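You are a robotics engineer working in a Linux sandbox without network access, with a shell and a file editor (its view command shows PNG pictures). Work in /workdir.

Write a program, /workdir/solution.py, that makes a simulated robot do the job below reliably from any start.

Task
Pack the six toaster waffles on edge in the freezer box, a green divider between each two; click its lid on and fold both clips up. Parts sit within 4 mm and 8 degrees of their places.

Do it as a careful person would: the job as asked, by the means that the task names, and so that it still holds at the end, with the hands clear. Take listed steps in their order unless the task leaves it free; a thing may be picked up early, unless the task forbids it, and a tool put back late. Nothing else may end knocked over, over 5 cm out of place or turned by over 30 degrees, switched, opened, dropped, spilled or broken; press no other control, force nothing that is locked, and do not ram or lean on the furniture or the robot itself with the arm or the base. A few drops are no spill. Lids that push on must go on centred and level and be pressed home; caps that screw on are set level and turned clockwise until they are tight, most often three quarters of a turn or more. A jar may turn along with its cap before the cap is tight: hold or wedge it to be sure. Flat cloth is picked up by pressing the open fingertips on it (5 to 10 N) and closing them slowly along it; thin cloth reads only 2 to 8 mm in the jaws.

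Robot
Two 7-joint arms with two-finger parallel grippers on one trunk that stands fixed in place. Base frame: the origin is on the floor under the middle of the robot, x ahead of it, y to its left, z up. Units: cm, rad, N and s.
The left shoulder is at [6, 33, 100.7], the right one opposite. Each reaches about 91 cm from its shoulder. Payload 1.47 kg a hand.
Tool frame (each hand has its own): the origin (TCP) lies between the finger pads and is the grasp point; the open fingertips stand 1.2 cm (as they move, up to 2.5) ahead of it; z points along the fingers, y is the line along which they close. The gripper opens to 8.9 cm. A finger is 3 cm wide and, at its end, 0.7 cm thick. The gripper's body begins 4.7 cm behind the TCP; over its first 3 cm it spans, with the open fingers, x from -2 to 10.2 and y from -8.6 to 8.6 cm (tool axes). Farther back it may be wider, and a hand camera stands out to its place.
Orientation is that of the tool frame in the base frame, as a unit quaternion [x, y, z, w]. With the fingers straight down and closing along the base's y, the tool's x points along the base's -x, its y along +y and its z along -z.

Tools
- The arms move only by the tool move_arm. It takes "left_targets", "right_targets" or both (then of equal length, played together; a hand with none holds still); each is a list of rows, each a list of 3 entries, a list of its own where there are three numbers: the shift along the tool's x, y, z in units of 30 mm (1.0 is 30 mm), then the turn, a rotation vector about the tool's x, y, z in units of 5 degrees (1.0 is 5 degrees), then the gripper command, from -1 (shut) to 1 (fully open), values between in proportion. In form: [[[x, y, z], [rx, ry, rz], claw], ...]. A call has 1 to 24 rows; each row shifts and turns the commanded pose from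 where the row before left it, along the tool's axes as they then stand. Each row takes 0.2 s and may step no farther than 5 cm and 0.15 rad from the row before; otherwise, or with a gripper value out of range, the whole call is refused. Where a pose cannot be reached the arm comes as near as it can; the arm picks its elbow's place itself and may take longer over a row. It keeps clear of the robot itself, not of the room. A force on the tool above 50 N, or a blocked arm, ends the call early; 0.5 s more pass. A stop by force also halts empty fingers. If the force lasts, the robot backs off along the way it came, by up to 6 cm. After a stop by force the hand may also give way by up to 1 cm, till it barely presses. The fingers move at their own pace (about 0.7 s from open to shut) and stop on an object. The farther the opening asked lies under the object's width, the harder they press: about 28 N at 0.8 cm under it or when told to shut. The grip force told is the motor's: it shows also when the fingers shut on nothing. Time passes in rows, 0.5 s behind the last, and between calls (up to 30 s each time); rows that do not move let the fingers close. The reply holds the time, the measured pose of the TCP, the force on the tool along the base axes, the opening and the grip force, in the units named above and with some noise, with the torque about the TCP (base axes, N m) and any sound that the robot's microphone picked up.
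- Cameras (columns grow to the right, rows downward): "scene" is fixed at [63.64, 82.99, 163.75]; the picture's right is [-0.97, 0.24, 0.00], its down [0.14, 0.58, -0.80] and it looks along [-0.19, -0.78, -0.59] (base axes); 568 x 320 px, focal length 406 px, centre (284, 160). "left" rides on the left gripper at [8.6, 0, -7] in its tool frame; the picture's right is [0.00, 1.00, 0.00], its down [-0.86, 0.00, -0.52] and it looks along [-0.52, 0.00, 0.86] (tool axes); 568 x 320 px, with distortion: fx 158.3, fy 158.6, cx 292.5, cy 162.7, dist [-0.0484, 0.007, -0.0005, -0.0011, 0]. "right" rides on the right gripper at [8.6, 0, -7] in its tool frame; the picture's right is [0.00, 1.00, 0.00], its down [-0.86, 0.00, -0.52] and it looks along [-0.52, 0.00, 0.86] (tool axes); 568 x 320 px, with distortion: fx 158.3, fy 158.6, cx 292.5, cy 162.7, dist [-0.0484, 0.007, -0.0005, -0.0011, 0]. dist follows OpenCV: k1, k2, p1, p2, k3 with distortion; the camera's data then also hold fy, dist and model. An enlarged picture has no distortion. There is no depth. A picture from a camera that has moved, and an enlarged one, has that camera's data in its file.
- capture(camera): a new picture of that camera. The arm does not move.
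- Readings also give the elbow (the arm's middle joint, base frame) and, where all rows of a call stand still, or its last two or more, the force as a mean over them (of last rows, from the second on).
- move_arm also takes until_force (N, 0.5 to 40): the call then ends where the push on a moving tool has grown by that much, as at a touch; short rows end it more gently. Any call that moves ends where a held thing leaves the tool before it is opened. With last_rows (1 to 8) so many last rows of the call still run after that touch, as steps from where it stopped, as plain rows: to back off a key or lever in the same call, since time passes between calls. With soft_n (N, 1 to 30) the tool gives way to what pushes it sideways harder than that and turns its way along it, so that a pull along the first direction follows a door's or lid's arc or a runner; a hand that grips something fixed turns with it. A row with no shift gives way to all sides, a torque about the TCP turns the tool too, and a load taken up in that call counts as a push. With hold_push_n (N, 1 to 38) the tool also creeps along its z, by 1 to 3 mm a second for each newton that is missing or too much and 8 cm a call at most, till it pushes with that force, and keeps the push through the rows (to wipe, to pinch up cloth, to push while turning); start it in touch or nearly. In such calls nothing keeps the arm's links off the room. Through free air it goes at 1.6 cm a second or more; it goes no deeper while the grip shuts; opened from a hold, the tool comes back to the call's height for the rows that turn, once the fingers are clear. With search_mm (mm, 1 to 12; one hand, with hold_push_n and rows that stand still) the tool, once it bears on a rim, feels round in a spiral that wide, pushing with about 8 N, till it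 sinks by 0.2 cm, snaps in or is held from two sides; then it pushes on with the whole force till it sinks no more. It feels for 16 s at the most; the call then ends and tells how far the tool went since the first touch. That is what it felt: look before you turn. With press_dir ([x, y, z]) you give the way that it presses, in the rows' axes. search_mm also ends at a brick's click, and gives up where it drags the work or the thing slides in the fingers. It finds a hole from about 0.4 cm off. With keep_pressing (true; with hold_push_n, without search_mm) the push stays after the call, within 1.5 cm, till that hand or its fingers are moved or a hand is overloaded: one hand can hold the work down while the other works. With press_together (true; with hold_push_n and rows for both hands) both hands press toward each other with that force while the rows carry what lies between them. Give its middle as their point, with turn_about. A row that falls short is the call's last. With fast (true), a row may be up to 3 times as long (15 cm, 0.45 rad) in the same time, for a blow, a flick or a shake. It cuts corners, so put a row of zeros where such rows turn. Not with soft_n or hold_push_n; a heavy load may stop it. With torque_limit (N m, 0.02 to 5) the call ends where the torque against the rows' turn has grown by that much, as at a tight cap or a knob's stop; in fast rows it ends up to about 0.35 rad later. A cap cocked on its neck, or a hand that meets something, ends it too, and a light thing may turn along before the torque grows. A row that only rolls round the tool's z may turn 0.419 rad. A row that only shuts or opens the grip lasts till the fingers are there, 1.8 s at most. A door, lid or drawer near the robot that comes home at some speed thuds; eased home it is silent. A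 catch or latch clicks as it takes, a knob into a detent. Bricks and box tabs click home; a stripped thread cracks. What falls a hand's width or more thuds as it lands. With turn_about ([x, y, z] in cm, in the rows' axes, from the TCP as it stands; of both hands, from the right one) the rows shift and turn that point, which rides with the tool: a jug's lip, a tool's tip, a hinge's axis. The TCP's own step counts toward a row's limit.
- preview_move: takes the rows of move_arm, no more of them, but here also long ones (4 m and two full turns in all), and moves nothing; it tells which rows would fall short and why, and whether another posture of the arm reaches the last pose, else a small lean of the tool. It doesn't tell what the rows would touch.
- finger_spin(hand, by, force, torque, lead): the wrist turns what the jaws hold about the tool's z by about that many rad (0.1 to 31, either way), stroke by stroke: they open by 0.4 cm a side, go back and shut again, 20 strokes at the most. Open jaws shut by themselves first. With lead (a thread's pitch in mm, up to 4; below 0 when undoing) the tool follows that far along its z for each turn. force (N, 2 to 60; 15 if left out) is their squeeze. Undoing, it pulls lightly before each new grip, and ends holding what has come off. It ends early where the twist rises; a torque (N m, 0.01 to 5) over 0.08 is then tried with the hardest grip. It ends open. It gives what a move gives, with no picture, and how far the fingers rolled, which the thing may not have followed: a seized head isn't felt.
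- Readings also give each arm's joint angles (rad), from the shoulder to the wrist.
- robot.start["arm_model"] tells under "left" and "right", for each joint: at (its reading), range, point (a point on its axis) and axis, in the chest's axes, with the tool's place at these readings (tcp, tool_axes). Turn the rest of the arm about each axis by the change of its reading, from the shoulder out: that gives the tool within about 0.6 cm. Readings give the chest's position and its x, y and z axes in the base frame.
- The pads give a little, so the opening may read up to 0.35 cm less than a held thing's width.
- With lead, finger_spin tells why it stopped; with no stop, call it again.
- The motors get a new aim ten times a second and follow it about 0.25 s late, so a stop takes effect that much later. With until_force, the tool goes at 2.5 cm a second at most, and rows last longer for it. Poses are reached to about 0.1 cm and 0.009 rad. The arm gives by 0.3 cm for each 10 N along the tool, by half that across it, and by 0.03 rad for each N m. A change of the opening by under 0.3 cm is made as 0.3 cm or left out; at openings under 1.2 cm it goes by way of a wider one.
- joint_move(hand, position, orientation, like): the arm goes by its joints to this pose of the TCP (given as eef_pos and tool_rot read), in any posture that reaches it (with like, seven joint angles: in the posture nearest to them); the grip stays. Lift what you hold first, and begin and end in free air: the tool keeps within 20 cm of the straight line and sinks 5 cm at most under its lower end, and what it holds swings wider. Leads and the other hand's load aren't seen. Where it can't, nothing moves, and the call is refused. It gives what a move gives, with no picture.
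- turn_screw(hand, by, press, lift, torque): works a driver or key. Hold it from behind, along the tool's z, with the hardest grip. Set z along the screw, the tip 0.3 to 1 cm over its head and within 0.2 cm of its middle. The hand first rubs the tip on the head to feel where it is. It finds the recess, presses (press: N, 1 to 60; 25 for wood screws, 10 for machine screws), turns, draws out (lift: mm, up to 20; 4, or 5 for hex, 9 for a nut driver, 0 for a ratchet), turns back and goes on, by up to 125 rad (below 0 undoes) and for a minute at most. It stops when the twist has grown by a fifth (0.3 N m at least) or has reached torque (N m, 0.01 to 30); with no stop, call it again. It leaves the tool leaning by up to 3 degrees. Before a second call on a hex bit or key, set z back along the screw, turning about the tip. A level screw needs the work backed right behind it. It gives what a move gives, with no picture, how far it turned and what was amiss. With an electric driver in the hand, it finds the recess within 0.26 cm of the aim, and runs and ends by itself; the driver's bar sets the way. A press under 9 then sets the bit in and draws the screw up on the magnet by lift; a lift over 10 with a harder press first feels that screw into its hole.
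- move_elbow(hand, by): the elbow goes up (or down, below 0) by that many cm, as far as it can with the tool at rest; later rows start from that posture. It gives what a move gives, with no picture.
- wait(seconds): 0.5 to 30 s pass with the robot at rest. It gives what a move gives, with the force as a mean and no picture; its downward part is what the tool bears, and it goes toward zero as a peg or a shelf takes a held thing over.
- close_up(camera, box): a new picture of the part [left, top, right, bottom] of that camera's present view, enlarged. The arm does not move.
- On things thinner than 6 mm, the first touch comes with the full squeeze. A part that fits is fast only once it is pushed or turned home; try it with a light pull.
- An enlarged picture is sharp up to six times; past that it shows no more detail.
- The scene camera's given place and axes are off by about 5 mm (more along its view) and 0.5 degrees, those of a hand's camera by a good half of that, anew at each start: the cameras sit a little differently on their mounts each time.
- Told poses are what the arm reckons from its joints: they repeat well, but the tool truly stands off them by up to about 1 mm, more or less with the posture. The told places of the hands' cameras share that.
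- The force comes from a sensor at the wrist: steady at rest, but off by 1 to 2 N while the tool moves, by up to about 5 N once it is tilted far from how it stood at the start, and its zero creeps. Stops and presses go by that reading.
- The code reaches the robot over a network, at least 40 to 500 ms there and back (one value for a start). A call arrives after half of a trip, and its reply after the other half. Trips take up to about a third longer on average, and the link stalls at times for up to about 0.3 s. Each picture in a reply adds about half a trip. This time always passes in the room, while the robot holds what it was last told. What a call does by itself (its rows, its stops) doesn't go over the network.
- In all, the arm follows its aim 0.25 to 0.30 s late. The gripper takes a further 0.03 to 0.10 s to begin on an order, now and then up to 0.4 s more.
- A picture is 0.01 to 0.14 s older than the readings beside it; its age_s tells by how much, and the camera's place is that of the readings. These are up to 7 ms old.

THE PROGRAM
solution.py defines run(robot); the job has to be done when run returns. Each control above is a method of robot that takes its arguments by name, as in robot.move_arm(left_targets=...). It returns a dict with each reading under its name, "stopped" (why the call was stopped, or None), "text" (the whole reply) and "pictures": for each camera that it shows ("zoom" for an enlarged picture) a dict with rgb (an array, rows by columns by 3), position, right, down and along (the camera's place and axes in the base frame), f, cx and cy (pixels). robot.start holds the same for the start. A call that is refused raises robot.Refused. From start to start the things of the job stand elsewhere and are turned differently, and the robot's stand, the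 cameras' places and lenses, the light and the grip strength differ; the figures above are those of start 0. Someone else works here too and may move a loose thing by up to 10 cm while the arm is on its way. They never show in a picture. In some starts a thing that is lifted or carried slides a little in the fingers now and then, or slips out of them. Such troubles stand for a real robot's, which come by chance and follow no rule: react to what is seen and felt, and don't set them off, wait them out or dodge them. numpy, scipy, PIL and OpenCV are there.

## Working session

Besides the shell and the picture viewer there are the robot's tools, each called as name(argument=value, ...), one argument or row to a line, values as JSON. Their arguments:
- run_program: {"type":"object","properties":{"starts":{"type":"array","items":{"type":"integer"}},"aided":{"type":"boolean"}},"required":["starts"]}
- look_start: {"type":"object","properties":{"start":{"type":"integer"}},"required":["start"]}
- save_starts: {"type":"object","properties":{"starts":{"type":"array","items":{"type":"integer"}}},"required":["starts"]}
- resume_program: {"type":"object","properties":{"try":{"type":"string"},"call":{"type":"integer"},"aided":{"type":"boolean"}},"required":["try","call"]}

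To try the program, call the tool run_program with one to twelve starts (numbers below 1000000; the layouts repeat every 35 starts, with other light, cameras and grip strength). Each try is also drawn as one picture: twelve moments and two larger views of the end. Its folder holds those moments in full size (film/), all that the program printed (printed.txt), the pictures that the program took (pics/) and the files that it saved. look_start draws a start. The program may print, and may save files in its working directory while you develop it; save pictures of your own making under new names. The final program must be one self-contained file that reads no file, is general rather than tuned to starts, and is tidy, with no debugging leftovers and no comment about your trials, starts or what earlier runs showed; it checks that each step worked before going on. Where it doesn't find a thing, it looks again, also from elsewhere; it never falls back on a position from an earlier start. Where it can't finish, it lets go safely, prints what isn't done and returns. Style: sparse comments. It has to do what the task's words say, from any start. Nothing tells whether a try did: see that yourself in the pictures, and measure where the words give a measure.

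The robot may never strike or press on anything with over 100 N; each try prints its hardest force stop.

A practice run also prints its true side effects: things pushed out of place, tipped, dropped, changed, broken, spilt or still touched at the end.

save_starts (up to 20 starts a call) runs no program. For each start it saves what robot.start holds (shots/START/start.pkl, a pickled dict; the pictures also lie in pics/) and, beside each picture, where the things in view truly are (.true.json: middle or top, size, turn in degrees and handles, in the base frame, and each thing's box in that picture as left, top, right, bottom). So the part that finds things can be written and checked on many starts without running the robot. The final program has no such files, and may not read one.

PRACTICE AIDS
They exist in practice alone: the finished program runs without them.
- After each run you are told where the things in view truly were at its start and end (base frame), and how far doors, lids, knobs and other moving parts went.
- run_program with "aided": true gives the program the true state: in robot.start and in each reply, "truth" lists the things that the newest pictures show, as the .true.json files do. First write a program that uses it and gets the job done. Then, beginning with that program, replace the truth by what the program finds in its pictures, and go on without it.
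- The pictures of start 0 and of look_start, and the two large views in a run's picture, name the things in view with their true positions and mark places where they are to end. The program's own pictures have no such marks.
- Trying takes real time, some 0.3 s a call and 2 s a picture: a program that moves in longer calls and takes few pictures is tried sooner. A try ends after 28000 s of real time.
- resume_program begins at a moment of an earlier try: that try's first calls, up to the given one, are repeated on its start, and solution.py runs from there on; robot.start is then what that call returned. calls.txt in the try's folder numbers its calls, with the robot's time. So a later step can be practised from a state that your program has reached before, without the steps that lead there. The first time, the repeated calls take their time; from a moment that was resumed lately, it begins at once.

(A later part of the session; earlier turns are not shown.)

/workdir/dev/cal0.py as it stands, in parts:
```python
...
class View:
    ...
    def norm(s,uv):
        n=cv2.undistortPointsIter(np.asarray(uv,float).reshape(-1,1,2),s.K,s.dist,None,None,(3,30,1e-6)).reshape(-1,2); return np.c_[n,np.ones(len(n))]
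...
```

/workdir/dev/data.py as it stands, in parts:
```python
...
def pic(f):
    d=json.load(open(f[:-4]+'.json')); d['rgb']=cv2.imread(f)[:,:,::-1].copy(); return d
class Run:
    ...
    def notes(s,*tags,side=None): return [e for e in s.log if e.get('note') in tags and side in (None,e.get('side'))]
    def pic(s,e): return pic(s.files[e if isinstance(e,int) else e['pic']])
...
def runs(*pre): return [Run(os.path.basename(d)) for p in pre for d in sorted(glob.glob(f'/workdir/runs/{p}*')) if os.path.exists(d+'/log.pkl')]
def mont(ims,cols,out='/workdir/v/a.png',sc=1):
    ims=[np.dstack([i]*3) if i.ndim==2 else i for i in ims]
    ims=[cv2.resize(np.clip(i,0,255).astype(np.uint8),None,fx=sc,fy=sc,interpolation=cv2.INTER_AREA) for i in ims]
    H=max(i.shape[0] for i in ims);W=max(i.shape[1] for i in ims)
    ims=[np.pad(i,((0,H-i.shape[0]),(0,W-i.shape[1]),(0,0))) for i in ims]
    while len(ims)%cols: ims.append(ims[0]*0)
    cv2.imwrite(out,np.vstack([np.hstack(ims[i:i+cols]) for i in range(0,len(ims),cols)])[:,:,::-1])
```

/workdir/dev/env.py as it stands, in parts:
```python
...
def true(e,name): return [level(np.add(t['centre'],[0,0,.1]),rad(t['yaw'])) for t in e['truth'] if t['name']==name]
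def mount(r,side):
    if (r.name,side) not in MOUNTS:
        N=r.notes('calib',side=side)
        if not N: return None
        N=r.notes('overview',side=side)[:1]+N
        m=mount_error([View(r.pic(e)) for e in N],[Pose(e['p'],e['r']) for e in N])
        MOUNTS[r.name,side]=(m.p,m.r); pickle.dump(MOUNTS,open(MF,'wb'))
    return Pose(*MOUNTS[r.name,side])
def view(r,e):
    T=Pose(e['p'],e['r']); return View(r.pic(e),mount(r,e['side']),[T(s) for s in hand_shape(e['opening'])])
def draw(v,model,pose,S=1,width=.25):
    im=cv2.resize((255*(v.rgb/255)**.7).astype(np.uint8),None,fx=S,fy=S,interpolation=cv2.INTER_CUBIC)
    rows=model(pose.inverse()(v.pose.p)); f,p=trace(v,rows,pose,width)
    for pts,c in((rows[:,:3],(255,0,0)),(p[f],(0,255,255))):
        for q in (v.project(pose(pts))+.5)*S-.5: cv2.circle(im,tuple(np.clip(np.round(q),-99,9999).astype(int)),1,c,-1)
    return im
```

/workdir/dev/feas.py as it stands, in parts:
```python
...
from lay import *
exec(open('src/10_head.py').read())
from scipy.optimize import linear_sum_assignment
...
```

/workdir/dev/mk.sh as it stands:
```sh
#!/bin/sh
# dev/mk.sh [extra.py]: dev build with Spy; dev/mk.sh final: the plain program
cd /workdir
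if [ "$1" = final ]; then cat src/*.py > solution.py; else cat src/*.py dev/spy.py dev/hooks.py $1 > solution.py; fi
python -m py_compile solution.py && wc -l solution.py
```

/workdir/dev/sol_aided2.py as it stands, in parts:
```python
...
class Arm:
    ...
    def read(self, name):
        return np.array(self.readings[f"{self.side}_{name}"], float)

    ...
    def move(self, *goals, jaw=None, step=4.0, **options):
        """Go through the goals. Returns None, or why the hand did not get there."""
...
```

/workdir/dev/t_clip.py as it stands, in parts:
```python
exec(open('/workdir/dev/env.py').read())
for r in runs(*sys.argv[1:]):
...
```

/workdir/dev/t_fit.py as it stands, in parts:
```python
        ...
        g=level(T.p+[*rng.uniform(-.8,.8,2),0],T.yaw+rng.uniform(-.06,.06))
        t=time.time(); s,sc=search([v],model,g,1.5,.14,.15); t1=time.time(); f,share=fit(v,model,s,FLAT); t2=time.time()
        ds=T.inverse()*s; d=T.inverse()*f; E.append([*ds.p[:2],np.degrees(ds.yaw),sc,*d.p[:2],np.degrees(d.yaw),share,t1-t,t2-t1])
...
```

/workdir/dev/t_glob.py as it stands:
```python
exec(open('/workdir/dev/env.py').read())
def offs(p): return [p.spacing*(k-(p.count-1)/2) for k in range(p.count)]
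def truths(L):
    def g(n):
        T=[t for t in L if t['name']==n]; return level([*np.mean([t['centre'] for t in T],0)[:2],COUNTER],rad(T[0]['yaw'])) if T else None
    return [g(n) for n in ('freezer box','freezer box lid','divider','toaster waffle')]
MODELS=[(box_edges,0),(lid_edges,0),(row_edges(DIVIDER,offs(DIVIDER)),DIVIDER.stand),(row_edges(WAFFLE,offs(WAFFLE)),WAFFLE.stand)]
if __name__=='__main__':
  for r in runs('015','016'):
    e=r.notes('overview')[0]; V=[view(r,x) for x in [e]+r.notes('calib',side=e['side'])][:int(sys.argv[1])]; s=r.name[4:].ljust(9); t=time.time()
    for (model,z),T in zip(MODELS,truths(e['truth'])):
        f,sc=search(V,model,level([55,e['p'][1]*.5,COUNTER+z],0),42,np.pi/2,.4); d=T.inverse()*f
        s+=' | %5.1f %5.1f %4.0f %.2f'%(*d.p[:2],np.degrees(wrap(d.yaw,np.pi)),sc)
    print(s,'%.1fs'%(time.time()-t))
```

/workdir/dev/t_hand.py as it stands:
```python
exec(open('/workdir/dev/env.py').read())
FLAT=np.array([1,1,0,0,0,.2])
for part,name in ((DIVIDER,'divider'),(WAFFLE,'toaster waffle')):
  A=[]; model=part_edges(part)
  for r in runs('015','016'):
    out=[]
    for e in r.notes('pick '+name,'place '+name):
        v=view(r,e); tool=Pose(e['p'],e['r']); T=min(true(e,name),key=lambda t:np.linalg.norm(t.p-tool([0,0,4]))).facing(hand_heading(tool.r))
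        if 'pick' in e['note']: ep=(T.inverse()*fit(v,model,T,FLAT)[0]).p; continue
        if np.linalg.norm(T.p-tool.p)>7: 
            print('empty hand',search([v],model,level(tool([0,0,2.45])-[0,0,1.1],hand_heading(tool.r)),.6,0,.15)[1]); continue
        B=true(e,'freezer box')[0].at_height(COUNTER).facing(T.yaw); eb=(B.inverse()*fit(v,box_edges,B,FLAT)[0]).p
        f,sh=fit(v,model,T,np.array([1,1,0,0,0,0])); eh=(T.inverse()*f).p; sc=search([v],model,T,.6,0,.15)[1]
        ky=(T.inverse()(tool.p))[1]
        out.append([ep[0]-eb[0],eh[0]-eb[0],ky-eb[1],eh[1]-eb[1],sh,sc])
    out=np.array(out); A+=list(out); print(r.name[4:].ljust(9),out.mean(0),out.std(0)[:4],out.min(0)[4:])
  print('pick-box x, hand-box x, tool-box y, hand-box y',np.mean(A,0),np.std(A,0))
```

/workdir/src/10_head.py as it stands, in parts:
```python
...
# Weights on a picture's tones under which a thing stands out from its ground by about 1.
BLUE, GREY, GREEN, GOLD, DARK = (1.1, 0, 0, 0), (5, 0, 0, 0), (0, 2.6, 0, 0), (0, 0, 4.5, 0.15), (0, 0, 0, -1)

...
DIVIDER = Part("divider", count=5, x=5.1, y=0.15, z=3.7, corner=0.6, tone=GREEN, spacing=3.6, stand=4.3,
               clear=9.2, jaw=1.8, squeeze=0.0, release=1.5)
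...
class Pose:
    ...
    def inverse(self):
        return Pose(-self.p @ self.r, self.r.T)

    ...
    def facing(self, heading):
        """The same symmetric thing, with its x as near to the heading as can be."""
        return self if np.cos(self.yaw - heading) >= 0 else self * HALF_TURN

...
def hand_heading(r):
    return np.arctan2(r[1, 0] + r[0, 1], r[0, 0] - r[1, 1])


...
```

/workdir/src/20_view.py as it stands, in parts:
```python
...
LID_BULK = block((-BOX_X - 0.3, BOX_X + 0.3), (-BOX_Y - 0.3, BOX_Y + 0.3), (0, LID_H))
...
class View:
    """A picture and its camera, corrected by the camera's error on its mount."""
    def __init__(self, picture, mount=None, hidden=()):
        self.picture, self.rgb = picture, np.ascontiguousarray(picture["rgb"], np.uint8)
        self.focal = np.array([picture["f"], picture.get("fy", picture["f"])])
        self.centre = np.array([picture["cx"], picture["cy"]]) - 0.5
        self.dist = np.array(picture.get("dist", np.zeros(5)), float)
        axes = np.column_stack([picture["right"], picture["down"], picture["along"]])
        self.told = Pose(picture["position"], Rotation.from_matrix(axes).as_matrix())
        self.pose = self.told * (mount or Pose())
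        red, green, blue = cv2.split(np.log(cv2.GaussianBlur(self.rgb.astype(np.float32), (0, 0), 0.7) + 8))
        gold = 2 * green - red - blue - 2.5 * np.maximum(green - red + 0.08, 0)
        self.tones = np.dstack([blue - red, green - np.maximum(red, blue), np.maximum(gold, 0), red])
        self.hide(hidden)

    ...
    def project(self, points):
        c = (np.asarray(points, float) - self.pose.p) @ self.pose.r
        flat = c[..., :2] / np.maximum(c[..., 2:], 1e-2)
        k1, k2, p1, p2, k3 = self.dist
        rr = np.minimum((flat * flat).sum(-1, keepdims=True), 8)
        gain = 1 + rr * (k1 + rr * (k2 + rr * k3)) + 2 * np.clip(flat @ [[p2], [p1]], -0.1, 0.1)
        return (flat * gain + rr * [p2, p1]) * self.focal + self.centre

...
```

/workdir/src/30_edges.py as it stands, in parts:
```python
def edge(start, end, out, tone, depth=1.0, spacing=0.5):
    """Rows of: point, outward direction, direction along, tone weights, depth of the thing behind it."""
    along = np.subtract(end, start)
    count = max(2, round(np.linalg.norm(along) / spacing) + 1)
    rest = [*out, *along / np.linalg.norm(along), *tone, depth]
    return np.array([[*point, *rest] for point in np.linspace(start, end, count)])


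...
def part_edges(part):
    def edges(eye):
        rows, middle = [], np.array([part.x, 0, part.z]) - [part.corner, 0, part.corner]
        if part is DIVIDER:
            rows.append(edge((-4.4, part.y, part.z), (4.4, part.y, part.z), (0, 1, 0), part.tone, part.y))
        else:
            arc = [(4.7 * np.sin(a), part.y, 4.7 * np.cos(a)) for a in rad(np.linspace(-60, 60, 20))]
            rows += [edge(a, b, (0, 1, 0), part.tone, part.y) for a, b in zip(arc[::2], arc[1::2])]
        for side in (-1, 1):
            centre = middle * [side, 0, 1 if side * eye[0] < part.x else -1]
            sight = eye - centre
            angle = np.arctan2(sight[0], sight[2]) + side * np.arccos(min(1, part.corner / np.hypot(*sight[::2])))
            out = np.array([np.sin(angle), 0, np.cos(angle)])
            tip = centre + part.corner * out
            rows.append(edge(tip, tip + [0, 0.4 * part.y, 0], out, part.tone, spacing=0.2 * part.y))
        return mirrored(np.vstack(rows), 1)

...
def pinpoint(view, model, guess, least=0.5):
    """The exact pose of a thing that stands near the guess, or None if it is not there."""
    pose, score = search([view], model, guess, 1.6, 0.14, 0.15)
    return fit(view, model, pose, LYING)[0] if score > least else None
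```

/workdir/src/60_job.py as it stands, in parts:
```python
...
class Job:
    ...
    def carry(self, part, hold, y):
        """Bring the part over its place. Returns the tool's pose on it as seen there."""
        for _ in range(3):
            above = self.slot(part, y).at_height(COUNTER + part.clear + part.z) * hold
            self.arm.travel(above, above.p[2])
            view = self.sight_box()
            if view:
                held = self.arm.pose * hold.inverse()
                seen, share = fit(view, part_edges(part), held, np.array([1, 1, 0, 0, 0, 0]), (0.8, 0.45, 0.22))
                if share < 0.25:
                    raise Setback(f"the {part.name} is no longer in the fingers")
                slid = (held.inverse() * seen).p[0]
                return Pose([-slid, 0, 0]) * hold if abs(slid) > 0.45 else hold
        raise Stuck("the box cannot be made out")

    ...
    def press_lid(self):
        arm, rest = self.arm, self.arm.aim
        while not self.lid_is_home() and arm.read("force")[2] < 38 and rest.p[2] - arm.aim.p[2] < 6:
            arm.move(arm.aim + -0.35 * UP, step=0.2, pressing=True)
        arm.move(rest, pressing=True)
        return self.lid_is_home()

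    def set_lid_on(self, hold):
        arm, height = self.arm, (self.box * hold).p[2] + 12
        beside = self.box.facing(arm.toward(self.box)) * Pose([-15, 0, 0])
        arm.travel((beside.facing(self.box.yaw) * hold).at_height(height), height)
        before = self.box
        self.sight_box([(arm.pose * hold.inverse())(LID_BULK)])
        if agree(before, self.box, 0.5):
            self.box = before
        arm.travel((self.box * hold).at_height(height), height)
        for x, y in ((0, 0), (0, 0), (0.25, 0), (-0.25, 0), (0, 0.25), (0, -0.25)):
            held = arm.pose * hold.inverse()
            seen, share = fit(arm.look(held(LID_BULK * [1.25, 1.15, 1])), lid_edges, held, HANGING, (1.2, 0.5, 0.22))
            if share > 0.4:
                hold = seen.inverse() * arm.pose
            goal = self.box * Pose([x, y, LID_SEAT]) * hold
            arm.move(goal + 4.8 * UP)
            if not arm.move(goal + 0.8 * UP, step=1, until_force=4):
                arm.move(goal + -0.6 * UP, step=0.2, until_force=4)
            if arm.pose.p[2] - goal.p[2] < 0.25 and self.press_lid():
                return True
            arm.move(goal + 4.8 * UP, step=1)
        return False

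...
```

View /workdir/runs/017_start0/film.png

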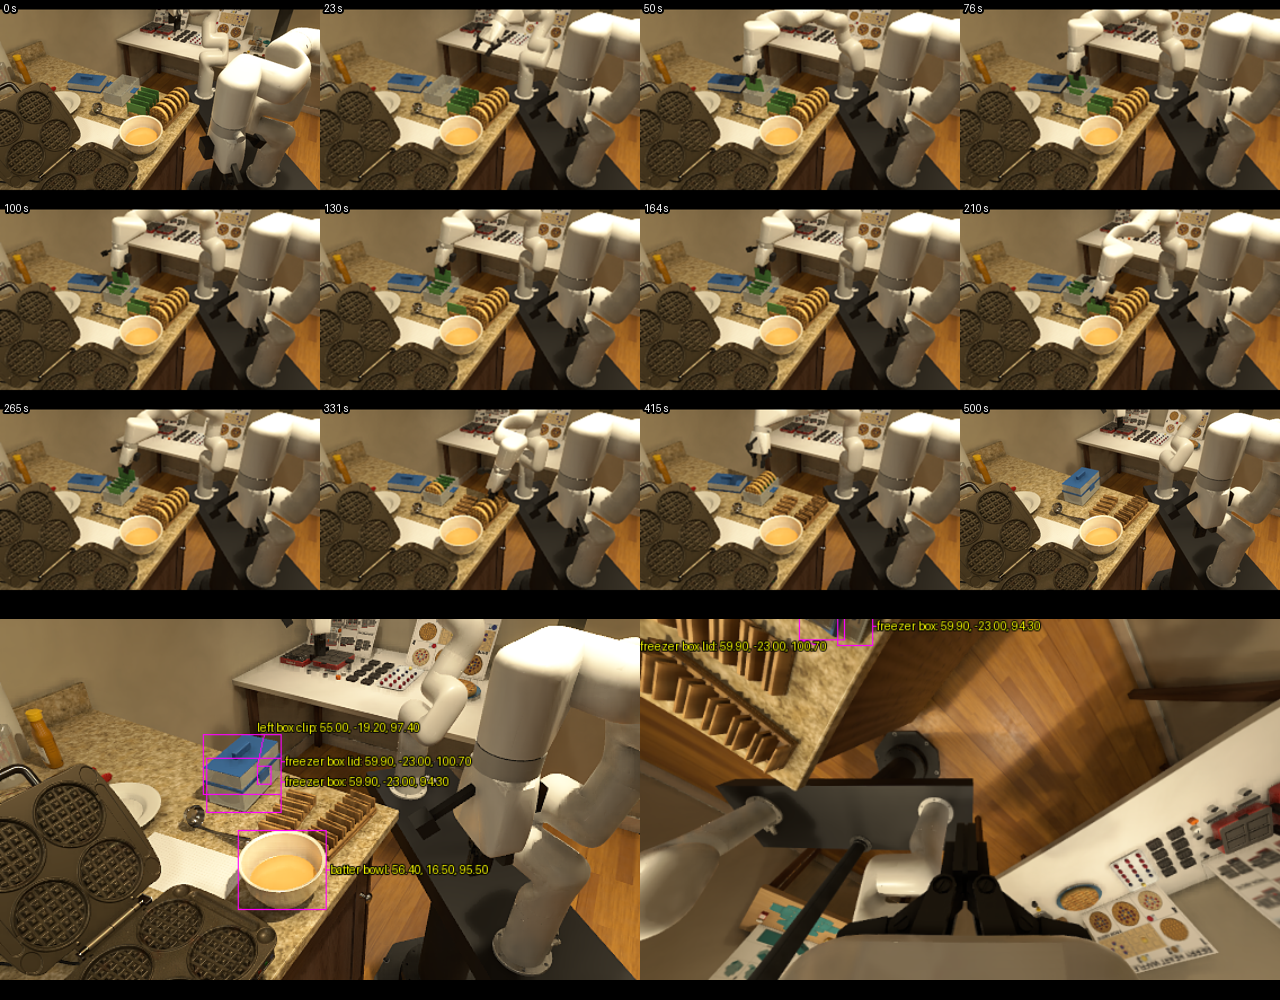

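```bash
cd /workdir && cat > dev/lg.sh <<'E'
#!/bin/sh
# dev/lg.sh RUN from_call to_call : compact log
awk -v a=$2 -v b=$3 '$1+0>0{n=$1} n>=a&&n<=b' /workdir/runs/$1/log.txt | sed 's/ q\[[^]]*\]//; s/STOP in row/STOP/; s/ ([a-z]* hand): the force on the tool changed.*/ touch/; s/move_ //; s/ t0\.0>/>/g; s/, / /g; s/^# \(search\|fit\) .*V[V) ]* \([a-z_]*\) .*->/# \1 \2/' | grep -v 'capture\|close_up\|next_t\|open_fing' | cut -c1-150
E
chmod +x dev/lg.sh; dev/lg.sh 017_start0 54 112 | grep -v 'search\|sight_box'
```

```text
54 t96.3 r n7 p[59.52 -22.16 107.54] F[0.3 0.1 -0.3] o0.29/24.8  
# fit box_edges (<59.90 -22.59 91.10 y-37.9> 0.57)
# fit part_edges (<59.90 -22.64 104.02 y-38.0 t0.2> 0.93)
# carry ( divider <-0.46 0.00 3.52 y0.0 t15.0> 0.00) -> <-0.46 0.00 3.52 y0.0 t15.0>
56 t97.6 r n1 p[59.87 -22.52 107.61] F[-0.3 0.2 -0.3] o0.29/24.8  
57 t100.5 r n11 p[59.95 -22.61 104.87] F[0.6 0.9 -0.3] o0.29/24.5  
58 t104.0 r n14 p[59.59 -22.28 103.71] F[0.2 -0.2 -0.1] o0.29/24.6  
59 t106.7 r n5 p[59.57 -22.29 98.75] F[0.1 -0.1 0.0] o0.29/24.3  
# lower ( divider <-0.46 0.00 3.52 y0.0 t15.0> 0.00) -> True
# insert_divider ( <-0.46 0.00 3.52 y0.0 t15.0> 0.00) -> True
60 t107.8 r n1 p[59.57 -22.28 98.77] F[0.2 -0.2 0.1] o1.48/0.0  
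61 t109.1 r n3 p[59.51 -22.3 103.27] F[0.1 -0.1 0.1] o1.48/0.0  
# let_go ( 1.50) -> None
62 t110.2 r n2 p[59.63 -22.35 103.18] F[0.1 -0.3 -0.1] o1.48/0.0  
# fit part_edges (<59.79 -22.59 95.20 y-38.5> 0.74)
# sight_part ( divider <59.89 -22.58 95.20 y-37.9>) -> <59.79 -22.59 95.20 y-38.5>
# is_seated ( divider <-0.40 0.00 3.47 y0.0 t15.0> 0.00) -> True
64 t113.0 r n9 p[52.85 -3.78 103.38] F[-0.1 -0.1 0.1] o1.8/0.1  
# fit part_edges (<53.21 -4.15 95.40 y-37.8> 0.78)
# sight_part ( divider <53.18 -4.13 95.40 y-38.6>) -> <53.21 -4.15 95.40 y-37.8>
66 t115.8 r n2 p[52.92 -3.89 98.78] F[0.0 -0.3 0.0] o1.8/0.0  
67 t117.1 r n1 p[52.92 -3.88 98.82] F[0.5 -0.2 0.1] o0.29/25.2  
68 t118.6 r n4 p[52.92 -3.88 102.38] F[0.3 -0.2 -0.3] o0.29/24.8  
# pick ( divider <53.18 -4.13 95.40 y-38.6> <-0.40 0.00 3.47 y0.0 t15.0>) -> <-0.40 0.00 3.42 y0.0 t15.0>
69 t120.9 r n8 p[57.65 -24.76 107.32] F[0.3 0.1 -0.3] o0.29/24.9  
# fit box_edges (<60.06 -22.79 91.10 y-38.0> 0.50)
# fit part_edges (<57.26 -24.73 103.90 y-37.8 t0.2> 0.33)
# carry ( divider <-0.40 0.00 3.42 y0.0 t15.0> -3.10) -> <0.32 0.00 3.42 y0.0 t15.0>
71 t123.0 r n1 p[58.82 -25.77 107.3] F[-0.1 0.0 -0.3] o0.29/24.6  
72 t125.9 r n11 p[58.75 -25.75 105.28] F[-0.3 0.0 0.0] o0.29/24.9  STOP 11 touch
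73 t126.8 r n1 p[58.77 -25.76 105.91] F[0.6 -0.3 -0.6] o0.29/24.8  
74 t130.3 r n14 p[58.37 -25.47 104.79] F[0.3 -0.3 0.5] o0.29/25.0  
75 t131.5 r n7 p[58.39 -25.45 104.8] F[0.0 0.6 0.8] o0.29/24.8  STOP 2 touch
# lower ( divider <0.32 0.00 3.42 y0.0 t15.0> -3.10) -> False
76 t133.0 r n4 p[58.43 -25.48 107.35] F[0.3 0.0 -0.4] o0.29/25.0  
# fit box_edges (<60.07 -22.78 91.10 y-38.0> 0.54)
78 t134.2 r n1 p[58.75 -25.7 107.34] F[0.3 0.2 0.1] o0.29/24.6  
79 t137.1 r n11 p[58.76 -25.71 105.24] F[0.3 0.3 -0.1] o0.29/24.9  STOP 11 touch
80 t138.1 r n1 p[58.75 -25.76 105.87] F[0.1 -0.1 -0.1] o0.29/24.7  
81 t141.8 r n15 p[58.56 -25.52 104.81] F[0.2 -0.1 1.0] o0.29/25.0  
82 t142.9 r n7 p[58.56 -25.51 104.82] F[-0.1 0.0 1.0] o0.29/24.9  STOP 2 touch
# lower ( divider <0.32 0.00 3.42 y0.0 t15.0> -3.10) -> False
83 t144.4 r n4 p[58.51 -25.53 107.36] F[0.6 0.2 -0.4] o0.29/24.9  
# fit box_edges (<60.07 -22.80 91.10 y-38.0> 0.51)
85 t145.7 r n1 p[58.86 -25.53 107.45] F[0.1 -0.2 0.0] o0.29/25.1  
86 t148.5 r n11 p[58.85 -25.52 105.18] F[0.1 0.0 -0.3] o0.29/24.6  STOP 11 touch
87 t149.4 r n1 p[58.97 -25.6 105.75] F[0.0 0.0 -0.4] o0.29/25.1  
88 t152.9 r n14 p[58.6 -25.3 104.78] F[0.4 -0.1 1.0] o0.29/25.2  
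89 t154.0 r n6 p[58.59 -25.28 104.79] F[0.3 -0.1 1.2] o0.29/24.8  STOP 1 touch
# lower ( divider <0.32 0.00 3.42 y0.0 t15.0> -3.10) -> False
90 t155.5 r n4 p[58.76 -25.22 107.48] F[0.4 0.0 -0.1] o0.29/24.9  
# fit box_edges (<60.05 -22.82 91.10 y-37.9> 0.58)
92 t156.8 r n1 p[58.6 -25.83 107.36] F[0.2 0.2 -0.1] o0.29/25.0  
93 t159.8 r n11 p[58.65 -25.91 105.28] F[0.4 -0.3 0.6] o0.29/25.4  STOP 11 touch
94 t160.9 r n1 p[58.57 -26.0 105.88] F[0.3 -0.2 -0.2] o0.29/24.8  
95 t164.4 r n14 p[58.29 -25.69 104.8] F[0.3 -0.1 0.9] o0.29/25.2  
96 t165.5 r n7 p[58.3 -25.66 104.81] F[0.0 0.1 0.8] o0.29/25.3  STOP 2 touch
# lower ( divider <0.32 0.00 3.42 y0.0 t15.0> -3.10) -> False
97 t167.1 r n4 p[58.17 -25.9 107.41] F[0.4 -0.1 -0.1] o0.29/25.1  
# fit box_edges (<60.07 -22.81 91.10 y-38.0> 0.55)
99 t168.3 r n1 p[58.79 -25.75 107.38] F[0.4 0.2 0.3] o0.29/25.3  
100 t171.1 r n11 p[58.8 -25.71 105.27] F[0.0 0.0 0.1] o0.29/24.6  STOP 11 touch
101 t172.0 r n1 p[58.8 -25.76 105.84] F[0.4 0.0 -0.3] o0.29/25.1  
102 t175.9 r n16 p[58.79 -25.81 104.82] F[0.2 -0.1 0.0] o0.29/25.1  
103 t177.1 r n7 p[58.8 -25.78 104.82] F[0.3 0.3 0.7] o0.29/24.9  STOP 2 touch
# lower ( divider <0.32 0.00 3.42 y0.0 t15.0> -3.10) -> False
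104 t178.6 r n4 p[58.81 -25.71 107.4] F[0.3 -0.4 -0.2] o0.29/25.3  
# fit box_edges (<60.09 -22.80 91.10 y-37.9> 0.52)
106 t179.8 r n1 p[59.05 -25.38 107.35] F[0.2 -0.3 0.0] o0.29/24.8  
107 t182.6 r n11 p[59.03 -25.45 105.26] F[0.2 -0.1 0.4] o0.29/24.5  STOP 11 touch
108 t183.6 r n1 p[59.03 -25.33 105.9] F[0.3 0.0 -0.3] o0.29/24.6  
109 t187.2 r n15 p[58.82 -25.21 104.82] F[0.2 0.0 0.8] o0.29/25.1  
110 t188.4 r n7 p[58.82 -25.19 104.82] F[0.4 0.2 0.8] o0.29/24.2  STOP 2 touch
# lower ( divider <0.32 0.00 3.42 y0.0 t15.0> -3.10) -> False
111 t189.9 r n4 p[58.99 -24.93 107.42] F[0.4 0.1 -0.4] o0.29/24.3  
# fit box_edges (<60.08 -22.80 91.10 y-38.0> 0.58)
```

```bash
cd /workdir && grep -h 'SLID\|DROP' runs/01[56]*/printed.txt | cut -c1-200; cat > dev/t_x.py <<'E'
exec(open('/workdir/dev/env.py').read())
r=Run('017_start0'); ims=[]
N=[e for e in r.notes('sight_box') if 'carry' in e['stack']]
for e in N[:6]:
    v=view(r,e); tool=Pose(e['p'],e['r']); T=min(true(e,'divider'),key=lambda t:np.linalg.norm(t.p-tool([0,0,4]))).facing(hand_heading(tool.r))
    c=v.project(T([5.1,0,3.1])).astype(int); im=draw(v,part_edges(DIVIDER),T,S=4,width=.6); y0=max(c[1]-30,0)*4; ims.append(im[y0:y0+400,c[0]*4-120:c[0]*4+120])
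mont(ims,6)
E
python - <<'E'
s=open('/workdir/dev/env.py').read()
s=s.replace("return View(r.pic(e),mount(r,e['side']),","return View(r.pic(e),Pose(*e['mount']) if 'mount' in e else mount(r,e['side']),")
open('/workdir/dev/env.py','w').write(s)
E
rm v/a.png; python dev/t_x.py;  dev/lg.sh 017_start0 232 310 | grep -v 'search\|sight_'
```

```text
SLID toaster waffle 92 [ 0.11  0.07 -0.28] 90 [101.9, 111.8]
SLID lid [ 0.14 -0.21  0.07] [(np.float64(-0.8759890118298443), 0)]
SLID toaster waffle 81 [ 0.17 -0.05 -0.22] 90 [101.9, 111.8]
DROP divider [] hand [ 56.   -17.28 106.99] []
DROP divider [] hand [ 55.24 -16.43 106.91] []
SLID toaster waffle 92 [-0.18 -0.11 -0.29] 90 [101.9, 111.8]
SLID lid [ 0.05  0.06 -0.64] [(np.float64(0.015204892923662783), 1)]
SLID lid [ 0.3  -0.11  0.17] [(np.float64(-0.009598993305075965), 0)]
SLID toaster waffle 93 [-0.03 -0.   -0.52] 90 [101.6, 111.6]
SLID toaster waffle 125 [-0.35  0.02 -1.18] 91 [100.6, 111.4]
SLID toaster waffle 92 [-0.07  0.05 -0.45] 90 [101.8, 111.7]
# fit part_edges (<57.20 -26.70 96.45 y-37.4> 0.67)
# is_seated ( waffle <-0.40 0.00 5.54 y0.0 t15.0> -4.65) -> True
233 t392.1 r n11 p[46.04 6.76 106.97] F[0.1 0.3 0.1] o2.64/0.1  
# fit part_edges (<46.47 6.75 96.85 y-49.3> 0.87)
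235 t395.7 r n2 p[46.22 7.11 102.45] F[0.3 0.4 0.2] o2.64/0.1  
236 t396.8 r n1 p[46.21 7.12 102.43] F[0.4 0.4 -0.1] o1.68/0.5  
237 t398.3 r n4 p[46.18 7.1 105.95] F[0.3 0.3 -0.3] o1.68/1.1  
# pick ( waffle <46.25 6.53 96.85 y-49.6> <-0.40 0.00 5.54 y0.0 t15.0>) -> <-0.44 0.00 5.58 y0.0 t15.0>
238 t401.4 r n12 p[55.0 -29.03 113.96] F[0.3 0.7 -0.3] o1.68/1.3  
# fit box_edges (<60.12 -23.12 91.10 y-37.7> 0.50)
# fit part_edges (<55.21 -29.39 108.38 y-37.7 t0.1> 0.94)
# carry ( waffle <-0.44 0.00 5.58 y0.0 t15.0> -7.75) -> <-0.44 0.00 5.58 y0.0 t15.0>
240 t402.8 r n1 p[54.99 -29.0 110.73] F[0.4 0.2 -0.8] o1.68/0.7  
241 t407.1 r n9 p[55.03 -28.95 102.21] F[0.3 0.0 1.0] o1.68/0.5  
# lower ( waffle <-0.44 0.00 5.58 y0.0 t15.0> -7.75) -> True
# insert_waffle ( <-0.44 0.00 5.58 y0.0 t15.0> -7.75) -> True
242 t408.6 r n1 p[55.02 -28.95 102.19] F[0.2 0.2 0.2] o2.09/0.1  
243 t409.9 r n3 p[54.94 -28.98 106.7] F[0.1 0.3 0.1] o2.09/0.0  
# let_go ( 2.05) -> None
244 t411.0 r n2 p[55.11 -29.03 106.48] F[0.2 0.3 0.1] o2.09/0.0  
# fit part_edges (<55.32 -29.17 96.45 y-37.5> 0.75)
# is_seated ( waffle <-0.40 0.00 5.54 y0.0 t15.0> -7.75) -> True
# pack ( waffle) -> None
# lid_way () -> (<0.00 0.25 8.05 y-90.0 t20.0> 1.60 <60.12 -23.12 91.10 y142.3>)
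246 t414.6 r n13 p[59.99 -23.33 110.23] F[0.0 0.5 0.4] o3.97/0.1  
# fit box_edges (<60.17 -23.02 91.10 y142.3> 0.40)
248 t418.2 r n12 p[78.01 -35.58 102.13] F[0.2 0.5 0.1] o3.97/0.0  
# fit lid_edges (<78.50 -36.08 91.10 y63.9> 0.61)
250 t420.6 r n2 p[78.27 -35.95 99.15] F[0.2 0.8 0.1] o3.97/0.0  
251 t421.7 r n1 p[78.27 -35.96 99.15] F[-0.1 0.8 0.0] o1.59/27.7  
# fit lid_edges (<78.46 -36.18 91.10 y63.7> 0.72)
# pick_lid ( <0.00 0.25 8.05 y-90.0 t20.0> 1.60) -> <0.11 0.27 8.05 y-89.7 t20.1>
253 t425.5 r n14 p[47.95 -13.95 111.13] F[0.3 0.8 -0.5] o1.59/28.2  
# fit box_edges (<60.18 -23.08 91.10 y142.5> 0.29)
255 t427.8 r n5 p[59.93 -23.2 111.14] F[0.2 0.8 -1.3] o1.59/27.6  
# fit lid_edges (<60.01 -23.06 103.39 y142.5 t0.9> 0.72)
257 t428.9 r n1 p[60.02 -23.26 109.99] F[0.6 0.0 -0.8] o1.59/27.8  
258 t431.3 r n5 p[59.94 -23.22 105.92] F[-0.3 0.7 -0.9] o1.59/27.3  
259 t433.2 r n8 p[59.97 -23.14 105.36] F[0.1 0.6 1.0] o1.59/27.9  STOP 6 touch
260 t435.0 r n5 p[59.92 -23.28 109.88] F[0.2 0.5 -0.9] o1.59/27.5  
# fit lid_edges (<60.21 -23.11 102.05 y142.6 t0.8> 0.72)
262 t436.2 r n1 p[59.78 -23.08 109.9] F[0.0 0.8 -0.7] o1.59/28.2  
263 t438.5 r n4 p[59.83 -23.11 106.02] F[0.0 0.6 -0.8] o1.59/28.2  
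264 t440.4 r n8 p[59.79 -23.11 105.49] F[0.2 0.6 0.5] o1.59/27.9  STOP 6 touch
265 t442.1 r n5 p[59.83 -23.08 109.9] F[0.2 0.8 -0.8] o1.59/27.5  
# fit lid_edges (<60.22 -22.98 101.98 y142.6 t0.5> 0.76)
267 t443.2 r n1 p[59.64 -22.87 110.06] F[0.4 0.7 -0.5] o1.59/27.6  
268 t445.6 r n4 p[59.61 -22.92 106.08] F[0.1 0.4 -0.8] o1.59/27.9  
269 t447.7 r n8 p[59.64 -22.97 105.48] F[1.7 0.4 0.9] o1.59/27.3  STOP 7 touch
270 t448.8 r n2 p[59.6 -22.97 105.47] F[2.7 0.3 3.9] o1.59/28.2  
271 t449.9 r n2 p[59.62 -22.95 105.43] F[2.7 0.5 7.6] o1.59/28.0  
272 t451.0 r n2 p[59.64 -22.94 105.37] F[0.8 -0.1 11.3] o1.59/27.8  
273 t452.1 r n2 p[59.73 -22.98 105.29] F[1.0 -0.3 13.8] o1.59/27.8  
274 t453.2 r n2 p[59.81 -23.05 105.17] F[2.8 -0.9 16.8] o1.65/28.2 snap 
275 t454.1 r n1 p[59.52 -22.9 105.24] F[0.7 -0.1 -3.7] o1.65/28.1  
# press_lid () -> True
# set_lid_on ( <0.11 0.27 8.05 y-89.7 t20.1>) -> True
276 t455.4 r n1 p[59.57 -22.88 105.48] F[0.2 0.6 0.1] o4.03/0.0  
277 t456.7 r n3 p[59.53 -22.95 110.04] F[0.4 0.6 0.1] o4.03/0.1  
# let_go ( 4.00) -> None
# close_lid () -> None
# fit lid_edges (<59.89 -22.93 97.35 y142.1> 0.72)
# locate_closed_box () -> None
# clip_plan ((right left) <59.89 -22.93 91.10 y142.1>) -> (right in0 (0 0) r25 left in1 (35 35) r0)
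279 t461.4 r n18 p[68.33 -30.73 100.35] F[0.2 0.6 0.3] o0.0/20.5  
280 t466.0 l n19 p[49.63 -15.21 99.22] F[-0.8 0.0 0.1] o0.0/21.9  
281 t467.8 r n1 p[68.02 -30.58 97.65] F[0.4 0.7 0.2] o0.0/20.6  
282 t470.6 r n10 p[65.87 -28.83 100.04] F[0.5 0.5 0.2] o0.0/20.3  
# fold ( right in0 (0 0) r25) -> None
283 t472.4 l n1 p[49.98 -15.42 96.51] F[-0.6 -0.5 0.1] o0.0/22.6  
284 t475.1 l n10 p[52.25 -17.02 98.99] F[-1.0 0.2 0.1] o0.0/22.6  
# fold ( left in1 (35 35) r0) -> None
285 t476.0 l n1 p[52.37 -17.16 99.03] F[-0.8 0.1 0.1] o0.0/22.7  
285 t476.0 r n1 p[65.71 -28.82 100.11] F[0.7 0.2 0.2] o0.0/20.3  
286 t476.9 l n1 p[52.41 -17.17 99.02] F[-3.3 1.7 0.4] o0.0/21.5  
286 t476.9 r n1 p[65.63 -28.77 100.11] F[1.0 0.3 0.2] o0.0/22.0  
287 t477.8 l n1 p[52.42 -17.21 99.03] F[-5.0 4.3 1.1] o0.0/21.6  
287 t477.8 r n1 p[65.62 -28.77 100.13] F[2.6 -1.3 0.0] o0.0/22.5  
288 t478.7 l n1 p[52.49 -17.27 99.01] F[-6.7 5.7 1.9] o0.0/21.8  
288 t478.7 r n1 p[65.61 -28.8 100.14] F[4.4 -2.4 0.2] o0.0/22.4  
289 t479.6 l n1 p[52.51 -17.3 99.02] F[-8.0 7.2 2.3] o0.0/21.7  
289 t479.6 r n1 p[65.56 -28.81 100.12] F[8.3 -3.4 0.0] o0.0/22.0  
290 t480.5 l n1 p[52.54 -17.36 99.03] F[-9.9 8.3 2.8] o0.0/22.1  
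290 t480.5 r n1 p[65.55 -28.87 100.17] F[9.1 -4.0 0.1] o0.0/21.7  
291 t481.4 l n1 p[52.61 -17.45 99.04] F[-11.6 10.9 4.2] o0.0/22.0  
291 t481.4 r n1 p[65.46 -28.99 100.16] F[11.3 -6.6 0.1] o0.0/21.6  
292 t482.5 l n1 p[52.62 -17.46 99.05] F[-12.5 11.3 4.1] o0.0/22.2  
292 t482.5 r n1 p[65.45 -28.99 100.16] F[11.7 -7.7 0.0] o0.0/21.6  
293 t483.4 l n1 p[52.67 -17.55 99.04] F[-14.1 12.1 4.2] o0.0/22.1  
293 t483.4 r n1 p[65.33 -28.97 100.19] F[10.6 -7.3 0.1] o0.0/21.7  
294 t484.4 l n1 p[52.75 -17.67 99.07] F[-15.5 13.9 4.6] o0.0/22.4 click 
294 t484.4 r n1 p[65.33 -29.02 100.2] F[12.9 -9.1 0.1] o0.0/21.9 click 
295 t485.3 l n1 p[52.78 -17.69 99.07] F[-16.3 13.8 4.5] o0.0/22.2  
295 t485.3 r n1 p[65.3 -29.07 100.21] F[16.9 -10.5 0.1] o0.0/22.2  
296 t486.2 l n1 p[52.94 -17.84 99.08] F[-15.8 13.5 6.0] o0.0/21.9 click 
296 t486.2 r n1 p[65.28 -29.09 100.21] F[18.4 -11.2 0.2] o0.0/21.4 click 
297 t487.6 l n3 p[50.29 -15.52 99.03] F[-0.6 -0.2 0.4] o0.0/22.3  
297 t487.6 r n3 p[67.82 -30.41 100.08] F[-0.1 0.5 0.0] o0.0/19.9  
# squeeze ( (right in0 (0 0) r25 left in1 (35 35) r0)) -> True
298 t492.4 l n20 p[33.02 45.14 120.64] F[-1.1 0.2 0.3] o0.0/22.9  
299 t493.8 r n3 p[67.83 -30.4 109.16] F[0.1 0.5 0.1] o0.0/20.2  
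300 t496.5 r n10 p[59.17 -22.97 115.99] F[0.1 0.6 0.2] o0.0/19.8  
# shut_clips () -> None
302 t497.6 l n1 p[33.06 45.09 120.67] F[-0.2 -0.1 0.4] o0.0/22.4  
303 t500.1 r n9 p[33.0 -44.99 120.61] F[0.7 0.8 -0.3] o0.0/19.9  
# withdraw () -> None
```

View /workdir/v/a.png

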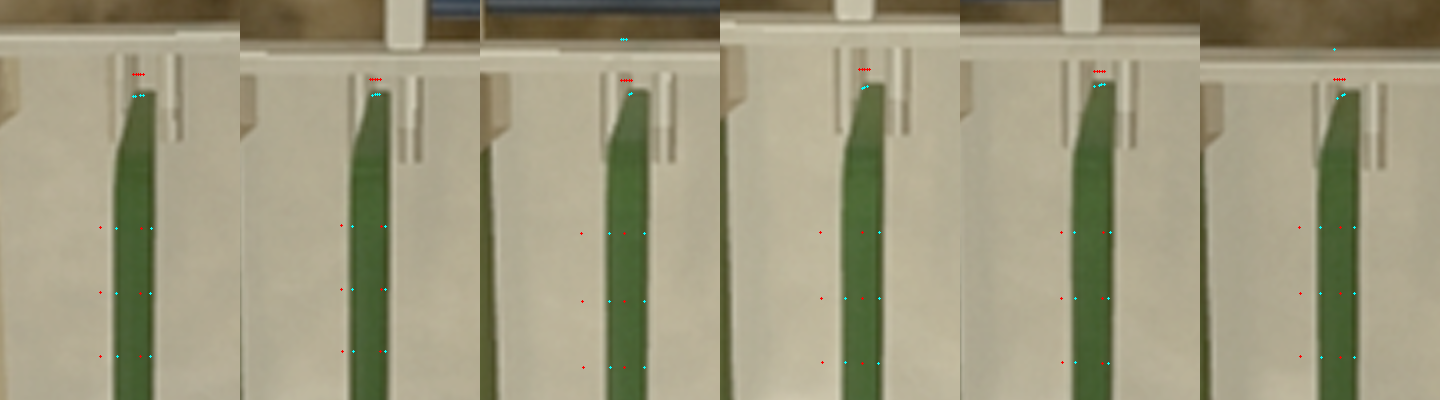

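```bash
cd /workdir && python - <<'E'
def rep(f,*pairs):
    s=open(f).read()
    for a,b in pairs:
        assert a in s,a
        s=s.replace(a,b)
    open(f,'w').write(s)
open('dev/rep.py','w').write('''def rep(f,*pairs):
    f='/workdir/'+f; s=open(f).read()
    for a,b in pairs:
        assert s.count(a)==1,(s.count(a),a)
        s=s.replace(a,b)
    open(f,'w').write(s)
''')
rep('src/20_view.py',('''        self.tones = np.dstack([blue - red, green - np.maximum(red, blue), np.maximum(gold, 0), red])
''','''        lead = green - np.maximum(red, blue) + 0.08
        self.tones = np.dstack([blue - red, np.maximum(lead, 0.2 * lead), np.maximum(gold, 0), red])
'''))
rep('src/10_head.py',('(0, 2.6, 0, 0)','(0, 4, 0, 0)'))
rep('src/60_job.py',('''            if share > 0.4:
                hold = seen.inverse() * arm.pose
''','''            if share > 0.4 and np.linalg.norm(seen(LID_BULK) - held(LID_BULK), axis=1).max() > 0.6:
                hold = seen.inverse() * arm.pose
'''),("goal.p[2] < 0.25 and self.press_lid()","goal.p[2] < 0.6 and self.press_lid()"),
("        arm.move(rest, pressing=True)\n","        arm.move(arm.pose, pressing=True)\n"),
("return Pose([-slid, 0, 0]) * hold if abs(slid) > 0.45 else hold","return Pose([-slid, 0, 0]) * hold if abs(slid) > 0.45 and share > 0.6 else hold"))
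E
python dev/t_hand.py | head -15; python dev/t_fit.py "pick divider" 1 | tail -3; python dev/t_glob.py 5 | cut -c1-10,57-80,11-33; dev/mk.sh
```

```text
start0    [-0.07 -0.05  0.21  0.07  0.72  0.42] [0.06 0.04 0.03 0.03] [0.6  0.39]
start1    [-0.06 -0.02 -0.03  0.06  0.88  0.43] [0.02 0.03 0.04 0.02] [0.8  0.41]
start12   [-0.07 -0.08  0.04 -0.02  0.87  0.48] [0.02 0.02 0.1  0.06] [0.67 0.41]
start32   [-0.    0.02 -0.01 -0.01  0.8   0.39] [0.05 0.04 0.04 0.04] [0.8  0.38]
start102  [-0.03 -0.03 -0.02 -0.    0.91  0.41] [0.04 0.05 0.03 0.01] [0.87 0.38]
start107  [-0.09 -0.02  0.06 -0.05  0.79  0.41] [0.13 0.01 0.06 0.02] [0.67 0.39]
start148  [-0.06  0.07  0.06  0.02  0.89  0.45] [0.04 0.03 0.06 0.02] [0.87 0.41]
start197  [-0.12 -0.06  0.1   0.04  0.84  0.47] [0.04 0.04 0.09 0.09] [0.73 0.41]
start229  [-0.08 -0.1   0.08 -0.01  0.61  0.4 ] [0.05 0.04 0.05 0.06] [0.47 0.37]
start250  [-0.05 -0.01  0.13  0.09  0.8   0.5 ] [0.05 0.05 0.08 0.08] [0.72 0.47]
start286  [-0.16 -0.06 -0.01  0.02  0.87  0.43] [0.13 0.06 0.06 0.04] [0.73 0.4 ]
start324  [-0.03 -0.04  0.02  0.02  0.73  0.39] [0.07 0.1  0.04 0.03] [0.53 0.37]
start360  [-0.08 -0.08  0.04 -0.05  0.8   0.4 ] [0.03 0.03 0.05 0.05] [0.6  0.39]
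start409  [-0.05 -0.03  0.07 -0.01  0.66  0.42] [0.04 0.02 0.04 0.02] [0.55 0.38]
pick-box x, hand-box x, tool-box y, hand-box y [-0.07 -0.04  0.05  0.01  0.8   0.43] [0.07 0.06 0.09 0.06 0.12 0.05]
[-0.093 -0.031  0.156  0.942 -0.131 -0.033  0.125  0.886  0.012  0.012]
[0.257 0.07  0.758 0.03  0.235 0.07  0.322 0.076 0.001 0.001]
[0.777 0.183 1.452 1.    0.759 0.158 1.004 1.    0.015 0.016]
1024 solution.pyTraceback (most recent call last):
  File "/workdir/dev/t_glob.py", line 7, in <module>
    MODELS=[(box_edges,0),(lid_edges,0),(row_edges(DIVIDER,offs(DIVIDER)),DIVIDER.stand),(row_edges(WAFFLE,offs(WAFFLE)),WAFFLE.stand)]
                                         ~~~~~~~~~^^^^^^^^^^^^^^^^^^^^^^^
TypeError: row_edges() takes 1 positional argument but 2 were given
```

```bash
cd /workdir && sed -i 's/,offs(DIVIDER))/)/; s/,offs(WAFFLE))/)/' dev/t_glob.py && python - <<'E'
exec(open('dev/rep.py').read())
rep('src/30_edges.py',("edge((-4.4, part.y, part.z), (4.4, part.y, part.z)","edge((-4.85, part.y, part.z), (4.85, part.y, part.z)"))
E
python dev/t_fit.py "pick divider" 1 | tail -17; sed -i 's/fit(v,model,s,FLAT)/fit(v,model,s,FLAT,eval(os.environ.get("W",".45,.22")))/' dev/t_fit.py;  W=.8,.45,.22 python dev/t_fit.py "pick divider" 1 | tail -3; python dev/t_glob.py 5
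```

```text
start0    mean [ 0.95 -0.15 -0.11  0.19  0.88] max [0.23 0.2  0.85 0.16 0.15 0.68] min [0.91 0.79]
start1    mean [0.94 0.14 0.03 0.15 0.95] max [0.29 0.09 1.03 0.17 0.07 0.27] min [0.93 0.9 ]
start12   mean [ 0.95 -0.06  0.01  0.08  0.92] max [0.1  0.08 0.98 0.12 0.11 0.42] min [0.93 0.88]
start32   mean [ 0.92 -0.33  0.03 -0.07  0.78] max [0.59 0.06 0.98 0.71 0.07 0.24] min [0.9  0.65]
start102  mean [ 0.95  0.03 -0.07  0.04  0.9 ] max [0.27 0.07 1.2  0.06 0.12 0.13] min [0.9  0.81]
start107  mean [ 0.92 -0.16 -0.09  0.34  0.81] max [0.77 0.15 1.4  0.62 0.1  0.57] min [0.89 0.69]
start148  mean [ 0.95 -0.09 -0.13 -0.19  0.88] max [0.18 0.18 1.22 0.12 0.17 0.37] min [0.91 0.81]
start197  mean [ 0.97 -0.17  0.02  0.44  0.82] max [0.65 0.06 0.97 0.26 0.06 0.98] min [0.95 0.77]
start229  mean [ 0.92 -0.1  -0.01  0.23  0.89] max [0.08 0.05 0.87 0.14 0.04 0.54] min [0.89 0.81]
start250  mean [ 0.97  0.03 -0.05 -0.29  0.92] max [0.12 0.09 1.14 0.05 0.08 0.39] min [0.96 0.88]
start286  mean [0.93 0.11 0.1  0.11 0.88] max [0.43 0.18 1.07 0.15 0.15 0.16] min [0.92 0.81]
start324  mean [ 0.93 -0.17 -0.    0.06  0.94] max [0.18 0.04 0.85 0.24 0.02 0.42] min [0.91 0.88]
start360  mean [ 0.92 -0.07 -0.1   0.04  0.94] max [0.16 0.16 0.77 0.08 0.14 0.1 ] min [0.9  0.87]
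start409  mean [ 0.9  -0.1  -0.05  0.35  0.85] max [0.1  0.11 1.17 0.15 0.08 0.49] min [0.85 0.77]
[-0.038 -0.04   0.156  0.938 -0.081 -0.032  0.113  0.88   0.011  0.011]
[0.193 0.072 0.707 0.028 0.163 0.07  0.266 0.075 0.001 0.001]
[0.767 0.202 1.399 0.995 0.714 0.167 0.983 1.    0.013 0.014]
[-0.038 -0.04   0.156  0.938 -0.122 -0.032  0.119  0.863  0.011  0.016]
[0.193 0.072 0.707 0.028 0.175 0.07  0.276 0.082 0.001 0.002]
[0.767 0.202 1.399 0.995 0.707 0.162 1.027 0.981 0.012 0.02 ]
start0    |  -0.2  -0.2   -1 0.71 |   0.3  -0.3    0 0.97 |  -0.3  -0.1   -0 0.43 |  -0.3  -0.1   -1 0.54 3.0s
start1    |   0.3   0.0    1 0.73 |  -0.4   0.0   -0 0.92 |   0.5   0.1    1 0.42 |   0.3  -0.0   -2 0.65 3.0s
start12   |  -0.2  -0.0    1 0.71 |  -0.2  -0.2   -0 0.96 |  -0.0  -0.3   -2 0.43 |  -8.6 -36.0   46 0.29 2.9s
start32   |   0.0  -0.2   -0 0.73 |   0.5   0.2   -1 0.99 |   0.2  -0.1    1 0.49 |   0.6  -0.1    3 0.69 2.9s
start102  |   0.0  -0.2   -0 0.75 |   0.1   0.2   -1 0.99 |   0.2  -0.0    1 0.50 |   0.6  -0.1    3 0.61 2.9s
start107  |  -0.3   0.0    0 0.73 |  -0.0   0.1   -1 0.97 |   0.3  -0.2   -1 0.39 |  -0.0  -0.2   -2 0.54 2.7s
start148  |  -0.1   0.4    1 0.58 |   0.1   0.2    2 0.91 |   0.2  -0.1   -2 0.43 |   0.7  -0.1   -7 0.39 2.9s
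start197  |   0.0   0.2   -2 0.64 |  -0.3   0.3    1 0.92 |   0.1  -0.2    1 0.50 |  -0.0   0.0    0 0.50 3.2s
start229  |  -0.0  -0.1   -2 0.59 |   0.4  -0.1   -1 0.95 |   0.2   0.1    0 0.38 |   0.2   0.4   -2 0.56 3.3s
start250  |   0.1  -0.1    1 0.59 |   0.1   0.3    0 0.99 |  -0.2  -0.4   -2 0.43 |   0.4   0.0   -4 0.51 3.2s
start286  |   0.1  -0.2   -1 0.74 |   0.6  -0.3   -0 0.93 |   0.1  -0.1    1 0.49 |   0.2   0.0   -1 0.59 3.3s
start324  |   0.0   0.1   -0 0.70 |   0.0  -0.6    0 0.99 |   0.1   0.0   -1 0.41 |   0.3  -0.1   -6 0.57 3.0s
start360  |  -0.0   0.1    1 0.69 |  -0.3   0.0   -1 0.96 |   0.2   0.1   -1 0.43 |   0.1   0.1   -2 0.48 3.3s
start409  |  -0.1  -0.2   -0 0.74 |   0.5  -0.1    1 0.92 |  -0.2  -0.2    0 0.41 |   0.2  -0.2    0 0.45 3.7s
```

```bash
cd /workdir && cat > dev/t_x.py <<'E'
exec(open('/workdir/dev/env.py').read())
ims=[]; model=part_edges(DIVIDER); rng=np.random.default_rng(0)
for r in runs('015','016'):
  for e in r.notes('pick divider'):
    v=view(r,e); T=min(true(e,'divider'),key=lambda t:np.linalg.norm(t.p-e['item'][0])).facing(e['item'][1])
    E=[(T.inverse()*pinpoint(v,model,T+[*rng.uniform(-.8,.8,2),0])).p[0] for k in range(4)]
    if np.abs(E).max()>.3:
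        print(r.name,np.array(E)); im=draw(v,model,T,S=2,width=.45); c=int(v.project(T([0,0,3.7]))[0]); ims.append(np.hstack([im[:,2*c-50:2*c+50],np.dstack([cv2.resize(np.nan_to_num(v.tones[...,1])*600+50,None,fx=2,fy=2)[:,2*c-40:2*c+40]]*3)]))
mont(ims[:9],9)
E
rm v/a.png; python dev/t_x.py
```

```text
015_start32 [-0.71 -0.04 -0.05 -0.08]
015_start32 [ 0.03 -0.14 -0.71 -0.11]
016_start107 [-0.15 -0.15 -0.14 -0.74]
016_start107 [-0.62 -0.62 -0.62 -0.62]
016_start197 [-0.55 -0.55 -0.23 -0.23]
016_start286 [-0.3   0.08  0.08  0.08]
016_start324 [-0.2 -0.2 -0.2 -0.7]
016_start360 [-0.05 -0.05 -0.34 -0.05]
```

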